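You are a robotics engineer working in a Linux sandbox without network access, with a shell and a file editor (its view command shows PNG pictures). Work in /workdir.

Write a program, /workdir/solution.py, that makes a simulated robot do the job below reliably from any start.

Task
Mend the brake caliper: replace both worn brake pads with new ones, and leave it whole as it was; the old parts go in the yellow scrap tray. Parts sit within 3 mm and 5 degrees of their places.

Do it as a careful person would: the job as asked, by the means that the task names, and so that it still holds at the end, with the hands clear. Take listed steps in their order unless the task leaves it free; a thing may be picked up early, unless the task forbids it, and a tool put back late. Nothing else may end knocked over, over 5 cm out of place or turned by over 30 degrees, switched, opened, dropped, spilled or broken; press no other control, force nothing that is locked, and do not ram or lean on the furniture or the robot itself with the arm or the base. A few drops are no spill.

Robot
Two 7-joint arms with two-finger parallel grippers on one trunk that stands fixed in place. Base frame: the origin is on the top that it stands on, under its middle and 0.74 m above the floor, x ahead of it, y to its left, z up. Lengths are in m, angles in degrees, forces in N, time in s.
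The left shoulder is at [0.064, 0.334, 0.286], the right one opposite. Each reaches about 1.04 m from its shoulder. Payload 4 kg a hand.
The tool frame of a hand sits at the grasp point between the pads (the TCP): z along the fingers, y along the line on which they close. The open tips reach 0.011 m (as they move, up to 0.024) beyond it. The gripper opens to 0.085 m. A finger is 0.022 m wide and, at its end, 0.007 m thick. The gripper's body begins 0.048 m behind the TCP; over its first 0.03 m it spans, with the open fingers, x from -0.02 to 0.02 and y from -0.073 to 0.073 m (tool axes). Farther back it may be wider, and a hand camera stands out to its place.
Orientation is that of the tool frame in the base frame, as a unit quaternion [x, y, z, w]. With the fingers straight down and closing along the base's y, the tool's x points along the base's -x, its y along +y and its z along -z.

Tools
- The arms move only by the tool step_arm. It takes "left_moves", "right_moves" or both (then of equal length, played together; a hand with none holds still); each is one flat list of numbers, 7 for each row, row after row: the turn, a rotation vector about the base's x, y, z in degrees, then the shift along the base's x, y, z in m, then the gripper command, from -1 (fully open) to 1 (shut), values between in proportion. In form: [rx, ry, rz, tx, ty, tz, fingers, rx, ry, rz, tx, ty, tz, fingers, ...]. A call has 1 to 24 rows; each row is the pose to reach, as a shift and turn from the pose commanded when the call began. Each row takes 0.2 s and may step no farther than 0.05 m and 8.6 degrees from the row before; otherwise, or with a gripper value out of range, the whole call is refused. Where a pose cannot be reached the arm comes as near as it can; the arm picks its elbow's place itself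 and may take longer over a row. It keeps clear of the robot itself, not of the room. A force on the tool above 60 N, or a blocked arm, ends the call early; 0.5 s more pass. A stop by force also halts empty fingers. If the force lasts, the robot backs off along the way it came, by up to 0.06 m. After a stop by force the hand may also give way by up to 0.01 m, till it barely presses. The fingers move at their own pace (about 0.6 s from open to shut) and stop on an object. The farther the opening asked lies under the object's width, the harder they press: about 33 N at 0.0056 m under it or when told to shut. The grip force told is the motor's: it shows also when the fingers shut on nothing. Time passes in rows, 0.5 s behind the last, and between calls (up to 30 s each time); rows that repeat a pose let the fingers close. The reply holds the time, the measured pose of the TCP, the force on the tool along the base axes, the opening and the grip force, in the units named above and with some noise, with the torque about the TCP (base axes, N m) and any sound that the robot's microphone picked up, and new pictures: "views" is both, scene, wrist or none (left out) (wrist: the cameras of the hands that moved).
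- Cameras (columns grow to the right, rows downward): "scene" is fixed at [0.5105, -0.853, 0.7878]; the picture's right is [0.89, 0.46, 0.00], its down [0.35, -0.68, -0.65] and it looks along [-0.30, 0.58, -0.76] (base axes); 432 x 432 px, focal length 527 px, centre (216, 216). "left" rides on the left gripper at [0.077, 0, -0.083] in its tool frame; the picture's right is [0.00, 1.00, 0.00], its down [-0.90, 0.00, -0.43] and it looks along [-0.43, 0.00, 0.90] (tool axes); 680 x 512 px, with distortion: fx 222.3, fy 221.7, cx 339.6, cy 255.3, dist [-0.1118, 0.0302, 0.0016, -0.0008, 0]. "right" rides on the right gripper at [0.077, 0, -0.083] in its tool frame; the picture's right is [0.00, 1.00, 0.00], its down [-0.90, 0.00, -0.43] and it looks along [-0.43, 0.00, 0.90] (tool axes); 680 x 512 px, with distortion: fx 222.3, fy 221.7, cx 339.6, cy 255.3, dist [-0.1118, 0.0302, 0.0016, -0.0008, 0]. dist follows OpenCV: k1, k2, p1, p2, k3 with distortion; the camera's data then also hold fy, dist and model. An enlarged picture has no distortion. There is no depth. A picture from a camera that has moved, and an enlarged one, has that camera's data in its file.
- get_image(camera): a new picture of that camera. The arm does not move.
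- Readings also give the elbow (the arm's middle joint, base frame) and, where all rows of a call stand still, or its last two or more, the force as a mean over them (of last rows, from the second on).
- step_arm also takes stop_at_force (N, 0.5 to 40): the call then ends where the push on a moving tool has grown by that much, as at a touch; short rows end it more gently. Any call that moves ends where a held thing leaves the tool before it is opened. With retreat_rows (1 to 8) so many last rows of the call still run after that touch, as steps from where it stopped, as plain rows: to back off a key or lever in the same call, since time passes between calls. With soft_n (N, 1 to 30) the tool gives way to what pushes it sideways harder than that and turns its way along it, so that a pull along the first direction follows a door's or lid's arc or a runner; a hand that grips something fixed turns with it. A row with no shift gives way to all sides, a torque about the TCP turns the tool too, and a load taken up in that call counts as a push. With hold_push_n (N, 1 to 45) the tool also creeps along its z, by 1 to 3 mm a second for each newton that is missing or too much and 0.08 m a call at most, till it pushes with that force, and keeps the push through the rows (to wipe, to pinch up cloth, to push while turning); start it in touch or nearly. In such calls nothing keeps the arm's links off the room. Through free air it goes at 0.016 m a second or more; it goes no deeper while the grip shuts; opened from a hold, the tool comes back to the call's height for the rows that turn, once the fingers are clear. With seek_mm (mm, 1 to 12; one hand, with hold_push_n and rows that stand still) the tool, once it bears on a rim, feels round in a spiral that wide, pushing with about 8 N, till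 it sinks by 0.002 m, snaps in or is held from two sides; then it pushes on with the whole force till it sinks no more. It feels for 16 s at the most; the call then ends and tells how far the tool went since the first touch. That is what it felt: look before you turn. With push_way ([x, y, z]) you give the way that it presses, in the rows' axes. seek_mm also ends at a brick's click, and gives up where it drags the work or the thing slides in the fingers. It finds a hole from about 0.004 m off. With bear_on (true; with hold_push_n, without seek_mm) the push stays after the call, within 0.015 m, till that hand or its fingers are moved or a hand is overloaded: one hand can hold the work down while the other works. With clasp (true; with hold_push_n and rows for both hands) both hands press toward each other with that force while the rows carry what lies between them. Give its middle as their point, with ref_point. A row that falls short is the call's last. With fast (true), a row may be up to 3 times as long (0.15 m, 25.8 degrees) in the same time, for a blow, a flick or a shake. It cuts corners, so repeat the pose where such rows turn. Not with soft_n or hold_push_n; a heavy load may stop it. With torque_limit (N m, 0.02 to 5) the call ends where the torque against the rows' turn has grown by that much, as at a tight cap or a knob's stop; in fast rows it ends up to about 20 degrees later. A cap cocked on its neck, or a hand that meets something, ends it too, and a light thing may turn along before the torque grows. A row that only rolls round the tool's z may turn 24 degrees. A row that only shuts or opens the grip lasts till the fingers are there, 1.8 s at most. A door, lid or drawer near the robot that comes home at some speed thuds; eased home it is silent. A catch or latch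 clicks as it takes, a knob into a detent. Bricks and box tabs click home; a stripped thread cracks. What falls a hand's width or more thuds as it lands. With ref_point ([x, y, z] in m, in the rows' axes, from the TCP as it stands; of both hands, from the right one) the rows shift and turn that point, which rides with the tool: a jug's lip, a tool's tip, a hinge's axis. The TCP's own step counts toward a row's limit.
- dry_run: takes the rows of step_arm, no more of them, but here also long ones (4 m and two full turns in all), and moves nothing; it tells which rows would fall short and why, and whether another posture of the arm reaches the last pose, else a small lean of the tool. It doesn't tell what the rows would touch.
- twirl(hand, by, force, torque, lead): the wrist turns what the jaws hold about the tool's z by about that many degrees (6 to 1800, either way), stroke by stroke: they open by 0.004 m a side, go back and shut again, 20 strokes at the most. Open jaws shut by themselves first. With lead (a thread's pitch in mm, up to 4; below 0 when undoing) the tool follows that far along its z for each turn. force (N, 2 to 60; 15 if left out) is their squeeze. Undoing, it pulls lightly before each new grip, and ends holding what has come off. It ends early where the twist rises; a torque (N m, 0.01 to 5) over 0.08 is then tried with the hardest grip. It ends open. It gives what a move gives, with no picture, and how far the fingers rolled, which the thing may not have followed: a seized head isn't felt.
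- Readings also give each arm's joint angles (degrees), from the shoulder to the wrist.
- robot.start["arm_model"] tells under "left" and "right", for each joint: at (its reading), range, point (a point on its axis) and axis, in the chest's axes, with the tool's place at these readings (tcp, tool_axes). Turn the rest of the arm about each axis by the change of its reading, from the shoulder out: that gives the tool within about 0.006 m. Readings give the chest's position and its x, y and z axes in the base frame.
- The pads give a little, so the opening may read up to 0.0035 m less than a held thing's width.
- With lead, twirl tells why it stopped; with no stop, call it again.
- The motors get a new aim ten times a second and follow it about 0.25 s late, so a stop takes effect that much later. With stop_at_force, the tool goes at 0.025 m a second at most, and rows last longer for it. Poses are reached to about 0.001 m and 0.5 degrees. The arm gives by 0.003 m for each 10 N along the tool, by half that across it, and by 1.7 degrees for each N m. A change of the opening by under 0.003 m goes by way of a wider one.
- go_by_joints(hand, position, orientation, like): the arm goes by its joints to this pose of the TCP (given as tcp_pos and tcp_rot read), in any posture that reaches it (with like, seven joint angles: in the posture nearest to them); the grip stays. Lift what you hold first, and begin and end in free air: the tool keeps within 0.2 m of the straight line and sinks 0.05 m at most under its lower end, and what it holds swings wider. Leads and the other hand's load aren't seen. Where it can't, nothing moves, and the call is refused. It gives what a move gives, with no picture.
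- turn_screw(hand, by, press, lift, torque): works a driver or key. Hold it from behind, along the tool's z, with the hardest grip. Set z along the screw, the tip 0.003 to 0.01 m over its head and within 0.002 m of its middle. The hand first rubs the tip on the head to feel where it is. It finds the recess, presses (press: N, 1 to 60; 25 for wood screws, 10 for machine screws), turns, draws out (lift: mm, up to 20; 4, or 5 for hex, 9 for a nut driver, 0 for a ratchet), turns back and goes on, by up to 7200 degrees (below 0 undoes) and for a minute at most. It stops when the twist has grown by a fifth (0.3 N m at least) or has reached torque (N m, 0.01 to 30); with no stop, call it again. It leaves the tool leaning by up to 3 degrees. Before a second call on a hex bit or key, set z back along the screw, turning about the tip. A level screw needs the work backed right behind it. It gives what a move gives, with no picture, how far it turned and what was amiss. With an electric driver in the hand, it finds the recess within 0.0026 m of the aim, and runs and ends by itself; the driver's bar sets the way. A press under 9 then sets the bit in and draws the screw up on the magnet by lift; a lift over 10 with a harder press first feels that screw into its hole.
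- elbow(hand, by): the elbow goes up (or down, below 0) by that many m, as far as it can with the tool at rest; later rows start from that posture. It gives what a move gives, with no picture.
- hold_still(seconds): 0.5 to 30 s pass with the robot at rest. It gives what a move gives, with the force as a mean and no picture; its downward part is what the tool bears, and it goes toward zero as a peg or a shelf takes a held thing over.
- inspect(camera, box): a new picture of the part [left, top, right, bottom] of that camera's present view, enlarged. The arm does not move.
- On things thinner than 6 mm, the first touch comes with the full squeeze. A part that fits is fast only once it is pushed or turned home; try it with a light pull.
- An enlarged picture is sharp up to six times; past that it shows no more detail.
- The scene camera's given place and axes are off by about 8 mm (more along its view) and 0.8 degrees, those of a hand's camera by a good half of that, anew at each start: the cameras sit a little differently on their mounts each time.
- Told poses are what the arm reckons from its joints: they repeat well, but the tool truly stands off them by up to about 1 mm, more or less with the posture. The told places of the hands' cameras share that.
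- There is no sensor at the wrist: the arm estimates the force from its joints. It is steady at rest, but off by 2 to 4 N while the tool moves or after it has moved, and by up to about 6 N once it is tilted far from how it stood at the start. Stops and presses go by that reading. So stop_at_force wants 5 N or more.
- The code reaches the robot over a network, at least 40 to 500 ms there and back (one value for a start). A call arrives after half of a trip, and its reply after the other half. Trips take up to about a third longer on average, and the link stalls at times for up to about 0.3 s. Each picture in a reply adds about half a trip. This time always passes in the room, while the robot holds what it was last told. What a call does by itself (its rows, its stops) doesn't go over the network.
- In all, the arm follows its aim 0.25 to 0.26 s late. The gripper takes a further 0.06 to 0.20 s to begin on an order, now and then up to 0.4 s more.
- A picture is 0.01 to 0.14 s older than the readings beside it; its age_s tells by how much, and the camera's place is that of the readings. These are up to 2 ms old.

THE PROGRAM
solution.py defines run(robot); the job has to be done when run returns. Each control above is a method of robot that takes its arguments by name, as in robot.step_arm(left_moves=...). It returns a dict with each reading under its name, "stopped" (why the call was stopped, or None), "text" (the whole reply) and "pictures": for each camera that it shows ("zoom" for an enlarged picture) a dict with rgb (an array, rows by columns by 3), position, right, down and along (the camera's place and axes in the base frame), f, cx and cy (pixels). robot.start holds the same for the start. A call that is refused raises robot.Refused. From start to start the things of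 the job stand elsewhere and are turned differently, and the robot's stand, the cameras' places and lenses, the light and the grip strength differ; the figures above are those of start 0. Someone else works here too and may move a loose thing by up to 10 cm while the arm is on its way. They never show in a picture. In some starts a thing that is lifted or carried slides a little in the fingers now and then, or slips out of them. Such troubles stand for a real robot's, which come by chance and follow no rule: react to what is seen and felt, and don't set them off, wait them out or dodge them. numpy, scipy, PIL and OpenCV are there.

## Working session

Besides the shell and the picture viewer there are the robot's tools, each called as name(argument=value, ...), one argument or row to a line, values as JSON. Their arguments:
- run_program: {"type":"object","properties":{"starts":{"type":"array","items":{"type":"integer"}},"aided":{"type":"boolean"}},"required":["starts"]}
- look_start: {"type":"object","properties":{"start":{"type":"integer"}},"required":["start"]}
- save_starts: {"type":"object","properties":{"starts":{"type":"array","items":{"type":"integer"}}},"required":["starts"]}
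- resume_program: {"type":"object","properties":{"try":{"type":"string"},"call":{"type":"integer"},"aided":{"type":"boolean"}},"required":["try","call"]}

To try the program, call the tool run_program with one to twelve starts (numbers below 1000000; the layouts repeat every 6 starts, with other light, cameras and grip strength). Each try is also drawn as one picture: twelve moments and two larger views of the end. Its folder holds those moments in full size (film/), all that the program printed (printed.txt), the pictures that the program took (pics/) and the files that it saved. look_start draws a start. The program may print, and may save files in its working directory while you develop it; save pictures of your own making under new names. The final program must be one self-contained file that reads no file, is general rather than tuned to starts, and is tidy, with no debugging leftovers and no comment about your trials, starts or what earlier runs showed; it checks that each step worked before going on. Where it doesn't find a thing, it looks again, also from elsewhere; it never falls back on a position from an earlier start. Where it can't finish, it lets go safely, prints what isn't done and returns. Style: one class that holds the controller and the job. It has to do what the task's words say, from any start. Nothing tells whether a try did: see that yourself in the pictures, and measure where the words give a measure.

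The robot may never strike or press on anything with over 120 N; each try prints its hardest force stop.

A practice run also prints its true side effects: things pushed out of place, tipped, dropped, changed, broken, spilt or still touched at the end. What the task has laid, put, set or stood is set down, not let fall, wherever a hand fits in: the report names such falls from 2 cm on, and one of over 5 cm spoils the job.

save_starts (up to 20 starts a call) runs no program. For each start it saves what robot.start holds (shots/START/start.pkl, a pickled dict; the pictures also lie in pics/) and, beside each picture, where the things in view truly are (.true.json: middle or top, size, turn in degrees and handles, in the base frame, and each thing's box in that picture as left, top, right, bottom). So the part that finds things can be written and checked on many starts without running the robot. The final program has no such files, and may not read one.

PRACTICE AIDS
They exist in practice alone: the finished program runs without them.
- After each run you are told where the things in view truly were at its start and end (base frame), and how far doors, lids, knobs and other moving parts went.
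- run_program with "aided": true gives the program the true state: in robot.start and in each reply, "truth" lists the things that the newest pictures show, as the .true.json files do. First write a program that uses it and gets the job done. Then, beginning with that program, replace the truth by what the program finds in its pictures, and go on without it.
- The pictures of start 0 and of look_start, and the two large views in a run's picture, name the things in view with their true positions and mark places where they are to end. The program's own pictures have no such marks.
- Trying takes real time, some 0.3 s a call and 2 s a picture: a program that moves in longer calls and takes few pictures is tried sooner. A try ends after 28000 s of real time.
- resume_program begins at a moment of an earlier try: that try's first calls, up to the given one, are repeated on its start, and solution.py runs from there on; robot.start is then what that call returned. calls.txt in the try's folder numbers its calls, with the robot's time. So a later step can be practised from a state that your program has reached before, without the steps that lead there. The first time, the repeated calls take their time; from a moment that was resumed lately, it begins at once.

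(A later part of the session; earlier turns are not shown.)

```bash
cd /workdir && cat src/00_head* src/10_models* src/15_arms*
```

```text
"""Replace both brake pads of the caliper.

The cover is set aside, both pins are drawn back until they rest in the front wall alone, the worn
pads are laid in the scrap tray, the new ones are set in with their linings facing each other, and
pins and cover are pushed home. Every thing is found by fitting a solid model of it to the hand
cameras' pictures, and every move is planned against a model of the arms and the bench.

Lengths are in metres and angles in degrees unless a name or a note says otherwise. A pose is a
4 x 4 matrix in the base frame.
"""
from contextlib import contextmanager
from functools import lru_cache
from itertools import chain, islice, product
from types import SimpleNamespace as Record

import cv2
import numpy as np
from scipy import ndimage
from scipy.optimize import least_squares
from scipy.spatial import ConvexHull
from scipy.spatial.transform import Rotation

MM = 0.001
HANDS = ("left", "right")
UP = np.array([0.0, 0.0, 1.0])


# ---------------------------------------------------------------------------------------- poses

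def shift(x=0.0, y=0.0, z=0.0):
    pose = np.eye(4)
    pose[:3, 3] = x, y, z
    return pose


def turn(axis, degrees):
    i, j = {"x": (1, 2), "y": (2, 0), "z": (0, 1)}[axis]
    cos, sin = np.cos(np.radians(degrees)), np.sin(np.radians(degrees))
    pose = np.eye(4)
    pose[i, i], pose[i, j], pose[j, i], pose[j, j] = cos, -sin, sin, cos
    return pose


def twist(values):
    """The pose for a shift and a rotation vector, six numbers in all."""
    pose = shift(*values[:3])
    pose[:3, :3] = cv2.Rodrigues(np.radians(values[3:6]))[0]
    return pose


def invert(pose):
    inverse = np.eye(4)
    inverse[:3, :3] = pose[:3, :3].T
    inverse[:3, 3] = -pose[:3, :3].T @ pose[:3, 3]
    return inverse


def apply(pose, points):
    return np.asarray(points, float) @ pose[:3, :3].T + pose[:3, 3]


def difference(start, end):
    """Shift and rotation vector, both in base axes, that lead from one pose to another."""
    rotation = Rotation.from_matrix(end[:3, :3] @ start[:3, :3].T)
    return end[:3, 3] - start[:3, 3], rotation.as_rotvec(degrees=True)


def distance(start, end):
    """How far two poses are apart: a length and an angle."""
    return tuple(float(np.linalg.norm(part)) for part in difference(start, end))


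def displaced(pose, offset, rotation=(0.0, 0.0, 0.0)):
    """The pose, shifted and turned about its own origin in base axes."""
    result = twist([0, 0, 0, *rotation]) @ pose
    result[:3, 3] = pose[:3, 3] + offset
    return result


def raised(pose, height):
    return shift(z=height) @ pose


def between(start, end, share):
    offset, rotation = difference(start, end)
    return displaced(start, share * offset, share * rotation)
# --------------------------------------------------------------------------------- solid models

def solid(colour, corners_mm):
    """A convex solid with its face planes, and its edges with the two faces that meet there."""
    corners = np.array(corners_mm, float) * MM
    hull = ConvexHull(corners)
    normals = hull.equations[:, :3]
    edges, faces = [], []
    for face, k in product(range(len(normals)), range(3)):
        other = hull.neighbors[face, k]
        if other > face and normals[face] @ normals[other] < 0.9999:
            edges.append(corners[np.delete(hull.simplices[face], k)])
            faces.append(normals[[face, other]])
    return Record(colour=colour, corners=corners, edges=np.array(edges), faces=np.array(faces),
                  planes=np.unique(hull.equations.round(7), axis=0))


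def block(colour, x, y, z):
    return solid(colour, list(product(x, y, z)))


def rounded(a, b, radius, points=5):
    """Outline of the rectangle over the spans a and b, with so many points on each rounded corner."""
    return [(a[i] + (2 * i - 1) * radius * (np.cos(t) - 1), b[j] + (2 * j - 1) * radius * (np.sin(t) - 1))
            for i, j, t in product((0, 1), (0, 1), np.linspace(0, np.pi / 2, points))]


def prism(colour, outline_xz, y):
    return solid(colour, [(x, end, z) for (x, z), end in product(outline_xz, y)])


def rod(colour, x, y, z, radius):
    angles = np.radians(np.arange(0, 360, 15))
    return prism(colour, list(zip(x + radius * np.cos(angles), z + radius * np.sin(angles))), y)


def caliper_model():
    """Origin on the bench, x along the slot, pin heads toward -y. Colourless parts only hide others."""
    side = [(x * (1.04 if z < 80 else 1), z) for x, z in rounded((-48.5, 48.5), (56, 106), 10)]
    parts = [block("blue", (-80, 80), (-60, 60), (0, 12.5)),
             prism("red", side, (-30, -12.1)), prism("red", side, (12.1, 30)),
             block("red", (-33.1, 33.1), (-12.1, 12.1), (56, 60)), block(None, (-45, 45), (-14, 20), (12, 56)),
             block(None, (-66, -48), (2, 24), (78, 98)), block(None, (48, 67), (10, 23), (84, 100))]
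    for s in (1, -1):
        end = [(x, z) for x, z in side if x * s > 0] + [(33.1 * s, 56), (33.1 * s, 106)]
        parts += [prism("red", end, (-12.1, 12.1)),
                  rod(None, 0, (30 * s, 37.5 * s), 68, 21), block(None, (-49, 49), (13 * s, 35 * s), (50, 78)),
                  block("red", (33.3 * s, 36.1 * s), (-14.2, 14.2), (106, 111.8)),
                  block("grey", (30.1 * s, 33.1 * s), (-6.5, 6.5), (103, 104.1))]
    return parts


def pad_model(colour, lining):
    """Origin under the middle of the backing plate, tab up, lining toward -y."""
    return [block(colour, (-32.5, 32.5), (-2, 2), (0, 45.3)), block(colour, (-10.9, 10.9), (-2, 2), (45.3, 59.9)),
            block("dark", (-28.1, 28.1), (-2 - lining, -2), (2, 30.6))]


def cover_model():
    """Origin in the middle of its open underside."""
    levels = [(0, 0), (18, 0), (19.4, 0.6), (20, 2)]
    return [solid("dark", [(x, y, z) for z, inset in levels
                           for x, y in rounded((inset - 39.5, 39.5 - inset), (inset - 18, 18 - inset), 2.2 - inset)])]


def walls(colour, outer, inner, z, y=0.0):
    """Four walls round a rectangle, given by half sizes, with its middle at y."""
    return [wall for s in (1, -1) for wall in (
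        block(colour, (-outer[0], outer[0]), (y + s * inner[1], y + s * outer[1]), z),
        block(colour, (s * inner[0], s * outer[0]), (y - inner[1], y + inner[1]), z))]


def finger_reach(gap):
    """How far the fingertips stand beyond the TCP at an opening; the linkage swings them outward."""
    return np.sqrt(0.0575 ** 2 - (gap / 2 - 0.0057) ** 2) - 0.033


def finger_model(gap):
    """Both fingers as they look, in the tool frame."""
    half, tip = gap / 2 / MM, finger_reach(gap) / MM - 1
    face = [(x, z) for x, z in rounded((-10.95, 10.95), (tip - 37.4, tip), 4.7) if z > tip - 10]
    face += [(-10.95, tip - 37.4), (10.95, tip - 37.4)]
    linkage = [(half + 1, tip - 38), (half + 13, tip - 37), (half + 34, tip - 43), (72, -80), (7, -80)]
    parts = [block(None, (-20, 20), (-40, 40), (-80, -47))]
    for s in (1, -1):
        parts += [prism("dark", face, (s * half, s * (half + 1.6))),
                  prism("grey", face, (s * (half + 1.6), s * (half + 6.6))),
                  block(None, (-8, 8), (s * (half + 7), s * (half + 14)), (tip - 40, tip - 5.5)),
                  solid(None, [(x, s * y, z) for x in (-14, 14) for y, z in linkage])]
    return parts


def pin_model():
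    """Origin where head and shaft meet, head toward -y. The head's flat ends mirror what is around."""
    return [rod("mirror", 0, (-17, 0), 0, 5.5), rod("gold", 0, (-16.95, -0.05), 0, 5.8), rod("grey", 0, (0, 55), 0, 2.75)]


def board_model():
    """The board with its two holders for new pads."""
    return [block("pale", (-110, 110), (-140, 140), (8.5, 9)), block(None, (-110, 110), (-140, 140), (0, 8.5)),
            *(wall for y in (-52.3, 37.7) for wall in walls("wood", (37.4, 8.75), (33.45, 4.95), (9, 31), y))]


def tray_model():
    """A floor, and a wall that flares toward the rim."""
    rings = np.array([[(x, y, z) for x, y in rounded((inset - 85, 85 - inset), (inset - 100, 100 - inset), 11 - inset, 3)]
                      for z, inset in ((0, 6), (4, 8.4), (40, 0), (40, 2.7))])
    order = np.argsort(np.arctan2(rings[0, :, 1], rings[0, :, 0]))
    pieces = [rings[:2], *(rings[:, pair] for pair in np.column_stack([order, np.roll(order, 1)]))]
    return [solid("yellow", piece.reshape(-1, 3)) for piece in pieces]


def leaflet_model():
    """A card that leans back, and the room that it takes up with its foot. Origin on the bench, print toward -y."""
    card = [(x, y, z) for x in (-210, 210) for y, z in ((-96, 2), (-93, 0), (55, 265), (58, 263))]
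    return solid("pale", card), solid(None, card + [(-210, 97, 0), (210, 97, 0)])


def limb(start, end, radius):
    """A round bar between two points."""
    across = np.linalg.svd([np.subtract(end, start)])[2][1:]
    angles = np.radians(np.arange(0, 360, 22.5))
    ring = 1.01 * radius * np.column_stack([np.cos(angles), np.sin(angles)]) @ across
    return solid(None, np.concatenate([start + ring, end + ring]) / MM)


def corners_of(solids):
    return np.concatenate([part.corners for part in solids])


def middle_of(solids):
    corners = corners_of(solids)
    return (corners.min(axis=0) + corners.max(axis=0)) / 2


def radius_of(solids):
    return np.linalg.norm(corners_of(solids) - middle_of(solids), axis=1).max()


def lowest_of(solids, pose):
    return apply(pose, corners_of(solids))[:, 2].min()


def resting(solids, attitude, x=0.0, y=0.0, level=0.0):
    """The pose in which a model, turned to an attitude, rests on a level with its middle over (x, y)."""
    middle = apply(attitude, middle_of(solids))
    return shift(x - middle[0], y - middle[1], level - lowest_of(solids, attitude)) @ attitude


def all_round(attitudes, step):
    return [turn("z", yaw) @ attitude for attitude in attitudes for yaw in range(0, 360, step)]
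# ----------------------------------------------------------------------------------------- arms

FULL_GAP, EMPTY_GAP = 0.085, 0.0015
SHOULDERS = {"left": np.array([0.06, 0.33, 0.286]), "right": np.array([0.06, -0.33, 0.286])}
UPPER_ARM, FOREARM, HAND_LENGTH = 0.4208, 0.3144, 0.3095
CAMERA_MOUNT = shift(0.0767, 0, -0.0829) @ turn("y", -25.5) @ turn("z", 90)
TRUNK = [*(limb((x, y, 0), (x, y, height), radius)
           for x, y, _ in SHOULDERS.values() for height, radius in ((0.15, 0.06), (0.336, 0.051))),
         limb((0, 0, 0), (0, 0, 0.1), 0.055), block(None, (-125, 70), (-30, 30), (85, 135)),
         limb((-0.06, 0, 0.1), (-0.15, 0, 0.8), 0.04)]

# A posture is six angles: those of the arm's joints but the third, which stays at zero so that the
# elbow is upright. They count about the axes z, y, y, z, y, z of the stretched arm.
JOINT_RANGES = np.array([(-140, 140), (-60, 110), (15, 144), (-140, 140), (-114, 114), (-170, 170)])
JOINT_SIGNS = {"left": np.array([-1, 1, 1, 1, 1, 1]), "right": np.array([1, 1, 1, -1, 1, -1])}
EASY_POSTURE = np.array([0, 20, 100, 0, 45, 0])


def posture_for(side, poses, near=EASY_POSTURE):
    """The posture of an arm for each of the tool's poses, with the wrist turned as in the one given."""
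    wrist = poses[..., :3, 3] - HAND_LENGTH * poses[..., :3, 2] - SHOULDERS[side]
    x, y, z = np.moveaxis(wrist, -1, 0)
    bend = np.arccos(np.clip((x * x + y * y + z * z - UPPER_ARM ** 2 - FOREARM ** 2) / (2 * UPPER_ARM * FOREARM), -1, 1))
    swing = np.arctan2(y, x)
    pitch = np.arctan2(np.hypot(x, y), z) - np.arctan2(FOREARM * np.sin(bend), UPPER_ARM + FOREARM * np.cos(bend))
    forearm = Rotation.from_euler("ZY", np.stack([swing, pitch + bend], axis=-1).reshape(-1, 2))
    rest = forearm.inv().as_matrix().reshape(*np.shape(x), 3, 3) @ poses[..., :3, :3]
    angles = np.degrees(np.stack([swing, pitch, bend, np.arctan2(rest[..., 1, 2], rest[..., 0, 2]),
                                  np.arccos(np.clip(rest[..., 2, 2], -1, 1)),
                                  np.arctan2(-rest[..., 2, 1], rest[..., 2, 0])], axis=-1))
    both = np.array([angles, angles * [1, 1, 1, 1, -1, 1] + [0, 0, 0, 180, 0, 180]])
    change = (both - near + 180) % 360 - 180
    strain = np.abs(change[..., 3:5]).sum(axis=-1, keepdims=True)
    return near + np.where(strain[0] <= strain[1], change[0], change[1])


def pose_in(side, posture):
    """The tool's pose in a posture."""
    pose = shift(*SHOULDERS[side])
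    for axis, angle, length in zip("zyyzyz", posture, (0, UPPER_ARM, FOREARM, 0, HAND_LENGTH, 0)):
        pose = pose @ turn(axis, angle) @ shift(z=length)
    return pose @ turn("z", 180)


def joint_reserve(postures):
    """How far the joint nearest to the end of its range is from it."""
    return np.minimum(postures - JOINT_RANGES[:, 0], JOINT_RANGES[:, 1] - postures).min(axis=-1)


def in_steps(poses, stride, angle=7.2):
    """Evenly spaced poses along the line through the given ones, from after the first to the last."""
    lengths = [max(np.divide(distance(a, b), (stride, angle))) + 1e-9 for a, b in zip(poses, poses[1:])]
    marks = np.concatenate([[0], np.cumsum(lengths)])
    stops = np.interp(np.linspace(0, marks[-1], int(np.ceil(marks[-1])) + 1), marks, np.arange(len(poses)))
    return [between(poses[int(stop)], poses[int(stop) + 1], stop % 1) for stop in stops[1:-1]] + [poses[-1]]


def balls_in(spans_mm, radius, margin):
    """Rows of (x, y, z, radius) for balls that fill a box and stand out of it by a margin; all given in mm."""
    axes = []
    for span in spans_mm:
        room = max(np.ptp(span) / 2 - radius, 0)
        axes.append(np.mean(span) + np.linspace(-room, room, int(np.ceil(1.3 * room / radius)) + 1))
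    return np.array(list(product(*axes, [radius + margin]))) * MM


@lru_cache
def hand_balls(opening, gap):
    """The hand at an opening, with the fingers as long as they are when closed to the gap."""
    half, tip = opening / 2 / MM, finger_reach(gap) / MM
    boxes = [((0, 0), (0, 0), (-320, -75), 38, 8), ((0, 0), (0, 0), (-310, -310), 55, 10),
             ((-62, -39), (-18, 18), (-107, -70), 10, 6), ((50, 86), (-14, 14), (-104, -77), 12, 7),
             ((30, 70), (-48, 48), (-160, -135), 14, 8), ((-20, 20), (-38, 38), (-86, -48), 19, 4)]
    for s in (1, -1):
        boxes += [((-11, 11), (s * half, s * (half + 7)), (tip - 37, tip), 3.5, 0.7),
                  ((-8, 8), (s * (half + 2), s * (half + 13.5)), (tip - 44, tip - 6), 5.5, 1),
                  ((-14, 14), (s * (half + 4), s * (half + 34)), (tip - 68, tip - 40), 14, 4),
                  ((-18, 18), (s * (half / 4 + 27), s * (half / 4 + 63)), (-96, -48), 18, 4)]
        boxes += [((x, x), (s * y, s * y), (tip - 0.5, tip - 0.5), 0.5, 0.7)
                  for x, y in product((-10.5, 10.5), (half + 0.5, half + 6.5))]
    return np.concatenate([balls_in(box[:3], *box[3:]) for box in boxes])


def gauge(obstacles):
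    """A function for the gap that balls leave to the bench and to (solid, pose) pairs, at each of some poses."""
    planes = [part.planes @ invert(pose) for part, pose in obstacles]
    firsts, planes = np.cumsum([0, *map(len, planes[:-1])]), np.concatenate(planes)

    def clearance(balls, poses):
        gaps = []
        for pose in poses:
            centres = apply(pose, balls[:, :3])
            outside = np.maximum.reduceat(centres @ planes[:, :3].T + planes[:, 3], firsts, axis=1).min(axis=1)
            gaps.append((np.minimum(outside, centres[:, 2]) - balls[:, 3]).min())
        return np.array(gaps)

    return clearance
```

```bash
cd /workdir && cat src/20_vision*
```

```text
# --------------------------------------------------------------------------------------- vision

BENCH_GREEN = np.array([0.75, 1.0, 0.88])
COLOURS = {  # spans of hue, saturation and value
    "green": ((128, 172), (0.12, 0.42), (0.10, 2)),
    "teal": ((177, 204), (0.24, 2), (0.08, 2)),
    "blue": ((204, 240), (0.22, 2), (0.07, 2)),
    "red": ((-25, 12), (0.28, 2), (0.08, 2)),
    "brown": ((13, 29), (0.24, 0.64), (0.10, 2)),
    "wood": ((25, 42), (0.26, 0.62), (0.10, 2)),
    "yellow": ((34, 58), (0.48, 2), (0.12, 2)),
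    "gold": ((34, 75), (0.13, 0.62), (0.20, 2)),
    "pale": (None, (-1, 0.22), (0.34, 2)),
    "grey": (None, (-1, 0.22), (0.10, 2)),
    "dark": (None, (-1, 0.20), (-1, 0.52)),
    "mirror": ((-99, 399), (-1, 2), (-1, 2)),
}
RIM = cv2.getStructuringElement(cv2.MORPH_ELLIPSE, (9, 9))


def likeness(rgb, colour):
    """How well colour-balanced pixels match a named colour, from 0 to 1."""
    pixels = np.ascontiguousarray(rgb, np.float32).reshape(-1, 1, 3)
    hue, saturation, value = cv2.cvtColor(pixels, cv2.COLOR_RGB2HSV).reshape(-1, 3).T
    hues, saturations, values = COLOURS[colour]

    def within(x, span, softness):
        return np.clip(np.minimum(x - span[0], span[1] - x) / softness + 0.5, 0, 1)

    score = within(saturation * np.minimum(1, value / 0.2), saturations, 0.06) * within(value, values, 0.06)
    if hues:
        score *= within((hue + 60) % 360 - 60, hues, 5)
    else:
        score *= 1 - likeness(pixels, "green").ravel()
    return score.reshape(rgb.shape[:-1])


def colour_gains(images):
    """Gains for red, green and blue that give the bench its known green in a camera's pictures."""
    pixels = np.concatenate([cv2.blur(image, (5, 5))[::4, ::4].reshape(-1, 3) for image in images]) / 255
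    hue, saturation, value = cv2.cvtColor(np.float32(pixels[None]), cv2.COLOR_RGB2HSV)[0].T
    bench = pixels[(hue > 110) & (hue < 175) & (saturation > 0.14) & (saturation < 0.4) & (value > 0.25)]
    if len(bench) < 200:
        return np.ones(3)
    gains = BENCH_GREEN / np.median(bench / bench[:, 1:2], axis=0)
    return gains / gains.mean()


def make_view(picture, gains, pose, screens=()):
    """A picture with its camera. Screens are the (solid, pose) pairs known to block parts of it."""
    return Record(rgb=np.float32(picture["rgb"] * gains / 255), pose=pose,
                  focal=np.array([picture["f"], picture.get("fy", picture["f"])], float),
                  centre=np.array([picture["cx"], picture["cy"]]) - 0.5,
                  distortion=np.array(picture.get("dist", np.zeros(5)), float), screens=list(screens))


def to_pixels(view, points):
    """Where points, given in the camera's frame, show; far outside the picture if they cannot."""
    x, y = (points[:, :2] / np.maximum(points[:, 2:], 1e-3)).T
    k1, k2, p1, p2, k3 = view.distortion
    r2 = np.minimum(x * x + y * y, 5.0)
    x, y = np.clip(x, -5, 5), np.clip(y, -5, 5)
    scale = 1 + r2 * (k1 + r2 * (k2 + r2 * k3))
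    bent = np.column_stack([x * scale + 2 * p1 * x * y + p2 * (r2 + 2 * x * x),
                            y * scale + 2 * p2 * x * y + p1 * (r2 + 2 * y * y)])
    return bent * view.focal + view.centre


def project(view, points):
    return to_pixels(view, apply(invert(view.pose), np.reshape(points, (-1, 3))))


def to_rays(view, pixels):
    """The rays through pixels in the camera's frame, each with a depth of one."""
    flat = (np.reshape(pixels, (-1, 2)) - view.centre) / view.focal
    if view.distortion.any():
        flat = cv2.undistortPoints(flat[:, None], np.eye(3), view.distortion)[:, 0]
    return np.column_stack([flat, np.ones(len(flat))])


def on_level(view, pixels, height):
    """Where the rays through pixels meet a level plane."""
    rays = to_rays(view, pixels) @ view.pose[:3, :3].T
    return view.pose[:3, 3] + rays * (height - view.pose[2, 3]) / np.minimum(rays[:, 2:], -1e-3)


def in_picture(view, pixels, border=0):
    size = np.array(view.rgb.shape[1::-1])
    return ((pixels >= border) & (pixels <= size - 1 - border)).all(axis=-1)


def sample(image, pixels):
    """The image at pixels, given as rows by columns by 2."""
    return cv2.remap(image, np.float32(pixels), None, cv2.INTER_LINEAR, borderMode=cv2.BORDER_REPLICATE)


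def cast(scene, rays):
    """Depth, index and face normal of the first of the (solid, pose) pairs that each ray meets."""
    depth, index, normal = np.full(len(rays), 9.0), np.full(len(rays), -1), np.zeros((len(rays), 3))
    for number, (part, pose) in enumerate(scene):
        normals = part.planes[:, :3] @ pose[:3, :3].T
        slope = rays @ normals.T + 1e-12
        reach = (normals @ pose[:3, 3] - part.planes[:, 3]) / slope
        entries = np.where(slope < 0, reach, -np.inf)
        entry = entries.max(axis=1)
        hit = (entry > 0) & (entry < depth) & (entry < np.where(slope > 0, reach, np.inf).min(axis=1))
        depth[hit], index[hit], normal[hit] = entry[hit], number, normals[entries[hit].argmax(axis=1)]
    return depth, index, normal


def level_under(point, obstacles):
    """The height of what lies straight under a point: one of the (solid, pose) pairs, or the bench."""
    from_above = invert(shift(*point) @ turn("x", 180))
    return max(point[2] - cast([(part, from_above @ pose) for part, pose in obstacles], UP[None])[0][0], 0)


def scene_in_camera(view, solids, pose, others):
    """A model at a pose in the camera's frame, followed by all that may hide it."""
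    from_base = invert(view.pose)
    return [(part, pose) for part in solids] + [(part, from_base @ at) for part, at in [*view.screens, *others]]


def visible_edges(view, solids, pose, others, spacing=5.0):
    """Points on the edges that a model shows from a pose in the camera's frame.

    With each come its pixel, the edge's normal in the picture, and the colours expected behind and
    ahead of it along that normal ("" where any background may show).
    """
    eye = invert(pose)[:3, 3]
    points, ways = [np.zeros((0, 3))], [np.zeros((0, 3))]
    for part in solids:
        facing = np.einsum("efk,ek->ef", part.faces, eye - part.edges[:, 0]) > 0
        sharp = np.einsum("ek,ek->e", part.faces[:, 0], part.faces[:, 1]) < 0.3
        shown = (facing[:, 0] != facing[:, 1]) | (facing[:, 0] & sharp)
        for ends in part.edges[shown] if part.colour else ():
            length = np.linalg.norm(np.subtract(*to_pixels(view, apply(pose, ends))))
            count = min(int(length / spacing + 0.5), 40)
            points.append(ends[0] + np.outer((np.arange(count) + 0.5) / max(count, 1), ends[1] - ends[0]))
            ways.append(np.tile(ends[1] - ends[0], (count, 1)))
    points, ways = np.concatenate(points), np.concatenate(ways)
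    pixels = to_pixels(view, apply(pose, points))
    along = to_pixels(view, apply(pose, points + 0.01 * ways)) - pixels
    normals = along[:, ::-1] * [1, -1] / (np.linalg.norm(along, axis=1, keepdims=True) + 1e-12)
    shown = in_picture(view, pixels, 5)
    points, pixels, normals = points[shown], pixels[shown], normals[shown]
    if not len(points):
        return points, pixels, normals, np.zeros((0, 2), str)

    scene = scene_in_camera(view, solids, pose, others)
    probes = np.concatenate([pixels + step * normals for step in (-0.3, 0.3, -2.5, 2.5)])
    depth, index, face = (x.reshape(4, len(points), *x.shape[1:]) for x in cast(scene, to_rays(view, probes)))
    names = np.array([part.colour or "?" for part, _ in scene] + [""])[index]
    unhidden = depth[:2].min(axis=0) > apply(pose, points)[:, 2] - 1.5 * MM
    step = ((names[0] != names[1]) | (np.abs(depth[0] - depth[1]) > 2 * MM)
            | (np.einsum("nk,nk->n", face[0], face[1]) < 0.3))
    names[(names == "?") & (depth > depth.min(axis=0) + 4 * MM)] = ""
    names[:2] = np.where(names[:2] == "mirror", names[2:], names[:2])
    plain = (names[0] == names[2]) & (names[1] == names[3]) & (names != "?").all(axis=0)
    keep = unhidden & step & plain
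    return points[keep], pixels[keep], normals[keep], names[:2, keep].T


def colour_steps(view, pixels, normals, colours, reach):
    """At each pixel along each normal: where exactly a colour step lies there, and how well it suits."""
    steps = np.arange(-reach - 3, reach + 4)
    line = pixels[:, None] + steps[:, None] * normals[:, None]
    beside = (normals[:, ::-1] * [1, -1])[:, None]
    profile = np.mean([sample(view.rgb, line + k * beside) for k in (-2, -1, 0, 1, 2)], axis=0)
    slope = np.linalg.norm(np.gradient(profile, axis=1), axis=2)
    peak, before, after = slope[:, 3:-3], slope[:, 2:-4], slope[:, 4:-2]
    sides = (profile[:, :-6] + profile[:, 1:-5]) / 2, (profile[:, 5:-1] + profile[:, 6:]) / 2
    suits = np.ones(peak.shape) * np.where(colours[:, :1] == colours[:, 1:], 0.5, 1)
    for side, name in product((0, 1), set(colours.ravel()) - {""}):
        rows = colours[:, side] == name
        if rows.any():
            ends_here = (colours[rows, 1 - side] == "")[:, None]
            beyond = np.where(ends_here, 1 - 0.75 * likeness(sides[1 - side][rows], name), 1)
            suits[rows] *= (0.15 + 0.85 * likeness(sides[side][rows], name)) * beyond
    contrast = np.linalg.norm(sides[0] - sides[1], axis=2)
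    strength = np.tanh(contrast / 0.12) * np.tanh(peak / 0.03) * ((peak >= before) & (peak > after) & (contrast > 0.035))
    fine = np.clip(0.5 * (after - before) / np.maximum(2 * peak - before - after, 1e-6), -0.5, 0.5)
    return steps[3:-3] + fine, suits * strength


def find_edges(view, pixels, normals, colours, reach, slack):
    """Along each normal, the distance to its edge in pixels, and a weight.

    The whole outline is first shifted, within reach, to where it meets the most colour steps. Each
    point then takes the best step within about slack of there.
    """
    offsets, weights = colour_steps(view, pixels, normals, colours, reach)
    near = ndimage.gaussian_filter1d(ndimage.maximum_filter1d(weights, 2 * int(slack) + 1), slack / 2)
    points = np.arange(len(pixels))
    shifts = pixel_grid((-reach, -reach), (reach, reach), 41).reshape(-1, 2)
    shifts = shifts[np.linalg.norm(shifts, axis=1) < reach]
    votes = near[points, np.rint(shifts @ normals.T).astype(int) + reach].mean(axis=1)
    agreed = shifts[(votes * (1 - 0.2 * np.linalg.norm(shifts, axis=1) / reach)).argmax()]
    best = points, (weights * np.exp(-((offsets - (normals @ agreed)[:, None]) / (2.5 * slack)) ** 2)).argmax(axis=1)
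    return offsets[best], weights[best]


def fit_edges(sights, spread, reach):
    """The parameters that lay models' edges on the pictures' edges, and the share that then agree.

    A sight is (view, solids, place, others), where place turns the parameters into the model's pose
    in that camera's frame. Spread is how far each parameter is expected to lie from zero (0 keeps it
    there), and reach how far from the model an edge is first looked for.
    """
    spread = np.array(spread, float)
    free = np.eye(len(spread))[spread > 0] * spread
    scaled, share = np.zeros(len(free)), 0.0
    for narrowing, tolerance in ((1, 0.15), (1, 0.1), (0.7, 0.05), (0.3, 0.03), (0, 0), (0, 0)):
        matches, agreeing, telling = [], [], []
        for view, solids, place, others in sights:
            pose = place(scaled @ free)
            points, pixels, normals, colours = visible_edges(view, solids, pose, others)
            if len(points) > 5:
                scale = view.focal[0] / np.median(apply(pose, points)[:, 2])
                span, slack = int(np.clip(narrowing * reach * scale, 4, 60)), max(tolerance * reach * scale, 1.0)
                offsets, weights = find_edges(view, pixels, normals, colours, span, slack)
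                slack = max(slack, np.percentile(np.abs(offsets) * (weights > 0.1), 75) * narrowing)
                matches.append((view, place, points, pixels + offsets[:, None] * normals, normals, weights, slack))
                agreeing += list((weights > 0.02) & (np.abs(offsets) < max(1.5, 0.45 * MM * scale)))
                shaded = (colours != "").all(axis=1) & (sample(view.rgb, pixels[None])[0].max(axis=1) < 0.16)
                telling += list(np.where(shaded | (colours[:, 0] == colours[:, 1]), 0.2, 1))
        if len(agreeing) < 20:
            return scaled @ free, 0.0

        def misses(values):
            parts = [1.5 * values]
            for view, place, points, targets, normals, weights, slack in matches:
                miss = ((to_pixels(view, apply(place(values @ free), points)) - targets) * normals).sum(axis=1)
                parts.append(np.sign(miss) * np.sqrt(weights * np.log1p((miss / slack) ** 2)))
            return np.concatenate(parts)

        share = float(np.average(agreeing, weights=telling))
        scaled = least_squares(misses, scaled, max_nfev=12).x
    return scaled @ free, share


def fit_mount(sights, mount):
    """Refine a camera's pose in the tool frame from pairs of a view and the fingers that it shows."""
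    values, share = fit_edges([(view, fingers, lambda each: invert(mount @ twist(each)), ()) for view, fingers in sights],
                              [0.005] * 3 + [0.5] * 3, 0.008)
    return Record(pose=mount @ twist(values), quality=share)


def pixel_grid(low, high, count):
    return np.stack(np.meshgrid(*np.linspace(low, high, count).T), axis=-1)


def colour_match(view, solids, pose, others, ample=0.1):
    """How well a picture has a model's colours where they should show, from 0 to 1.

    All colours count alike that fill an ample share of the box round the model.
    """
    in_camera = invert(view.pose) @ pose
    outline = to_pixels(view, apply(in_camera, corners_of(solids)))
    outline = np.clip(outline, 0, np.array(view.rgb.shape[1::-1]) - 1)
    pixels = pixel_grid(outline.min(axis=0), outline.max(axis=0), 64)
    index = cast(scene_in_camera(view, solids, in_camera, others), to_rays(view, pixels))[1]
    seen, matches, weights = sample(view.rgb, pixels).reshape(-1, 3), [], []
    for colour in {part.colour for part in solids} - {None}:
        expected = np.isin(index, [i for i, part in enumerate(solids) if part.colour == colour])
        if expected.sum() > 12:
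            matches.append(likeness(seen[expected], colour).mean())
            weights.append(min(expected.mean(), ample))
    return np.average(matches, weights=weights) if matches and np.ptp(outline, axis=0).min() > 10 else 0.0


def fit_pose(view, solids, pose, spread, reach, others, pivot):
    """Refine a model's pose, and rate from 0 to 1 how well the picture bears it out.

    Spread is given along and about the axes of the pivot, a frame on the model.
    """
    to_pivot, back = invert(view.pose) @ pose @ pivot, invert(pivot)
    values, share = fit_edges([(view, solids, lambda each: to_pivot @ twist(each) @ back, others)], spread, reach)
    pose = pose @ pivot @ twist(values) @ back
    return Record(pose=pose, quality=share * np.sqrt(colour_match(view, solids, pose, others)))


def fit_loose(view, its_kind, pose, spread, reach, others):
    """Refine a loose part's pose. It is rated lower inside another thing, or aslant with nothing to lean on."""
    solids, balls, clearance = its_kind.solids, its_kind.balls, gauge(others)
    fit = fit_pose(view, solids, pose, np.repeat(spread, 3), reach, others, shift(*middle_of(solids)))
    points = apply(raised(fit.pose, 0.006), np.concatenate([corners_of(solids), balls[:, :3]]))
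    inside = clearance(np.zeros((1, 4)), [shift(*point) for point in points]) < -0.0015
    aloft = balls[apply(fit.pose, balls[:, :3])[:, 2] > lowest_of(solids, fit.pose) + 0.012]
    unpropped = np.abs(fit.pose[2, :3]).max() < 0.95 and len(aloft) and clearance(aloft, [fit.pose])[0] > 0.006
    fit.quality -= inside.mean() + 0.2 * unpropped
    return fit


def settled(view, solids, fit, others):
    """A loose part's fit, laid flat on what is under it unless the picture shows that it lies higher or aslant."""
    middle = apply(fit.pose, middle_of(solids))
    level = level_under(middle + 0.015 * UP, others)
    upright = max([*fit.pose[:3, :3].T, *-fit.pose[:3, :3].T], key=lambda axis: axis[2])
    attitude = displaced(fit.pose, 0, Rotation.align_vectors([UP], [upright])[0].as_rotvec(degrees=True))
    height = apply(resting(solids, attitude, level=level), middle_of(solids))[2]
    pivot = shift(*on_level(view, project(view, middle), height)[0])
    pose = resting(solids, attitude, *pivot[:2, 3], level)
    flat = fit_pose(view, solids, pose, (0.005, 0.005, 0.001, 0, 0, 4), 0.005, others, invert(pose) @ pivot)
    flat.pose = resting(solids, flat.pose, *apply(flat.pose, middle_of(solids))[:2], level)
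    needed = fit.quality - 0.07 if middle[2] > height else GOOD_FIT
    if upright[2] > 0.97 and flat.quality > needed:
        return flat
    above_bench = on_level(view, project(view, middle), middle[2] - min(lowest_of(solids, fit.pose), 0))[0]
    return Record(pose=displaced(fit.pose, above_bench - middle), quality=fit.quality)


def cover_pose(view, pose):
    """Of the cover's two poses with one outline, that with its open side where the picture shows it.

    That side has a dark hollow inside a lighter rim. None if neither broad side shows in full.
    """
    poses = [pose, pose @ shift(z=0.02) @ turn("x", 180)]
    facing, averted = sorted(poses, key=lambda each: apply(invert(each), view.pose[:3, 3])[2])
    eye = apply(invert(facing), view.pose[:3, 3])
    inset, along = np.meshgrid(np.arange(2, 6, 0.5), np.linspace(-0.7, 0.7, 12))
    rims = np.array([np.dstack([x, y, 0 * x]) for s in (1, -1)
                     for x, y in ((39.5 * along, s * (18 - inset)), (s * (39.5 - inset), 18 * along))])
    pixels = project(view, apply(facing, rims * MM))
    if -eye[2] < 0.2 * np.linalg.norm(eye) or not in_picture(view, pixels).all():
        return None
    light = sample(view.rgb, pixels[None]).reshape(rims.shape).mean(axis=(1, 3)) + 1e-6
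    dimming = (light / np.maximum.accumulate(light, axis=1)).min(axis=1)
    return facing if np.median(dimming) < 0.82 else averted


def blobs(view, colour, others):
    """Patches of a colour that known things do not explain: the middle of each and the level under it."""
    rgb = cv2.blur(view.rgb, (3, 3))[::2, ::2]
    alike = likeness(rgb, colour)
    rows, columns = np.nonzero(alike > 0.5)
    if not len(rows):
        return []
    rays = to_rays(view, 2.0 * np.column_stack([columns, rows]))
    fall = np.maximum(-rays @ view.pose[2, :3], 1e-3)
    scene = scene_in_camera(view, [], None, others)
    depth, index, _ = cast(scene, rays)
    depth = np.minimum(depth, view.pose[2, 3] / fall)
    behind = np.array([part.colour or "mirror" for part, _ in scene] + ["green"])[index]
    behind[(index >= 0) & (index < len(view.screens))] = "mirror"
    explained = sum((behind == name) * likeness(rgb[rows, columns], name) for name in set(behind))
    mask = np.zeros(alike.shape, np.uint8)
    mask[rows, columns] = (alike[rows, columns] > explained + 0.2) & (fall > 0.45 * np.linalg.norm(rays, axis=1))
    count, labels, _, centres = cv2.connectedComponentsWithStats(cv2.morphologyEx(mask, cv2.MORPH_OPEN, np.ones((2, 2))))
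    labels, levels = labels[rows, columns], view.pose[2, 3] - depth * fall
    areas = np.bincount(labels, (2 * depth / view.focal[0]) ** 2, count)
    return [(2 * centres[i], np.percentile(levels[labels == i], 70))
            for i in np.argsort(-areas)[:16] if i and areas[i] > 1.2e-4]


def match_templates(view, solids, attitudes, point, level, others):
    """For each attitude, the pose near a point, resting on a level, where a model looks most like the picture.

    The matches come with the best first.
    """
    middle, radius = middle_of(solids), radius_of(solids)
    sight = point - view.pose[:3, 3]
    aimed = Record(pose=view.pose.copy(), focal=np.full(2, 27 * np.linalg.norm(sight) / radius),
                   centre=np.zeros(2), distortion=np.zeros(5), screens=view.screens)
    aimed.pose[:3, :3] = Rotation.align_vectors([sight, view.pose[:3, 0]], [UP, (1, 0, 0)], [1e3, 1])[0].as_matrix()
    rays = to_rays(aimed, pixel_grid((-55, -55), (55, 55), 111))
    pixels = project(view, apply(aimed.pose, rays)).reshape(111, 111, 2)
    blur = max(np.linalg.norm(pixels[55, 55] - pixels[55, 56]) / 3, 0.3)
    patch = sample(cv2.GaussianBlur(view.rgb, (0, 0), blur), pixels)
    hidden = cast(scene_in_camera(aimed, [], None, others), rays)[0] < np.linalg.norm(sight) - radius / 2
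    shown = in_picture(view, pixels) & ~hidden.reshape(111, 111)
    maps = {colour: np.float32(np.where(shown, likeness(patch, colour), 0.4))
            for colour in {part.colour for part in solids} - {None, "mirror"}}
    colours, corners = np.array([part.colour or "" for part in solids] + [""]), corners_of(solids) - middle
    template_rays, matches = to_rays(aimed, pixel_grid((-33, -33), (33, 33), 67)), []
    for attitude in attitudes:
        height, centred = level - (corners @ attitude[2, :3]).min(), attitude @ shift(*-middle)
        in_camera = invert(aimed.pose) @ shift(*on_level(aimed, (0, 0), height)[0]) @ centred
        drawn = colours[cast([(part, in_camera) for part in solids], template_rays)[1]].reshape(67, 67)
        scores, total = np.zeros((45, 45)), 1e-6
        for colour, seen in maps.items():
            inside = np.float32(drawn == colour)
            around = cv2.dilate(inside, RIM) - inside
            if inside.any() and around.any():
                template = inside / inside.sum() - 0.7 * around / around.sum()
                scores += np.sqrt(inside.sum()) * cv2.matchTemplate(seen, template, cv2.TM_CCORR)
                total += np.sqrt(inside.sum())
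        best = np.array(np.unravel_index(scores.argmax(), scores.shape))[::-1] - 22
        matches.append(Record(pose=shift(*on_level(aimed, best, height)[0]) @ centred, quality=scores.max() / total))
    return best_first(matches)


def find_card(views, card, feet, others):
    """A pale card's fit where it stands out best from the bench, with the middle of its lower edge at one of the feet."""
    middle = middle_of([card])
    outline = np.concatenate([np.linspace(*ends, 5)[1:-1] for ends in card.edges if np.ptp(ends, axis=0).max() > 0.1])
    poses = np.array([shift(*foot) for foot in feet])[:, None] @ all_round([shift(y=-outline[:, 1].min())], 4)
    poses = poses.reshape(-1, 4, 4)

    def shows(view, colour, scale):
        points = (middle + scale * (outline - middle)) @ poses[:, :3, :3].swapaxes(1, 2) + poses[:, None, :3, 3]
        alike = cv2.blur(likeness(view.rgb, colour), (7, 7))
        return ndimage.map_coordinates(alike, project(view, points).T[::-1], order=0).reshape(len(poses), -1)

    scores = sum(shows(view, "pale", 0.9) * shows(view, "green", 1.12) for view in views).sum(axis=1)
    best = Record(pose=poses[scores.argmax()])
    for reach in (0.025, 0.012):
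        best = best_first(fit_pose(view, [card], best.pose, (reach, reach, 0, 0, 0, 5), reach, others, LEVEL)
                          for view in views)[0]
    return best


def best_first(results):
    return sorted(results, key=lambda result: -result.quality)
```

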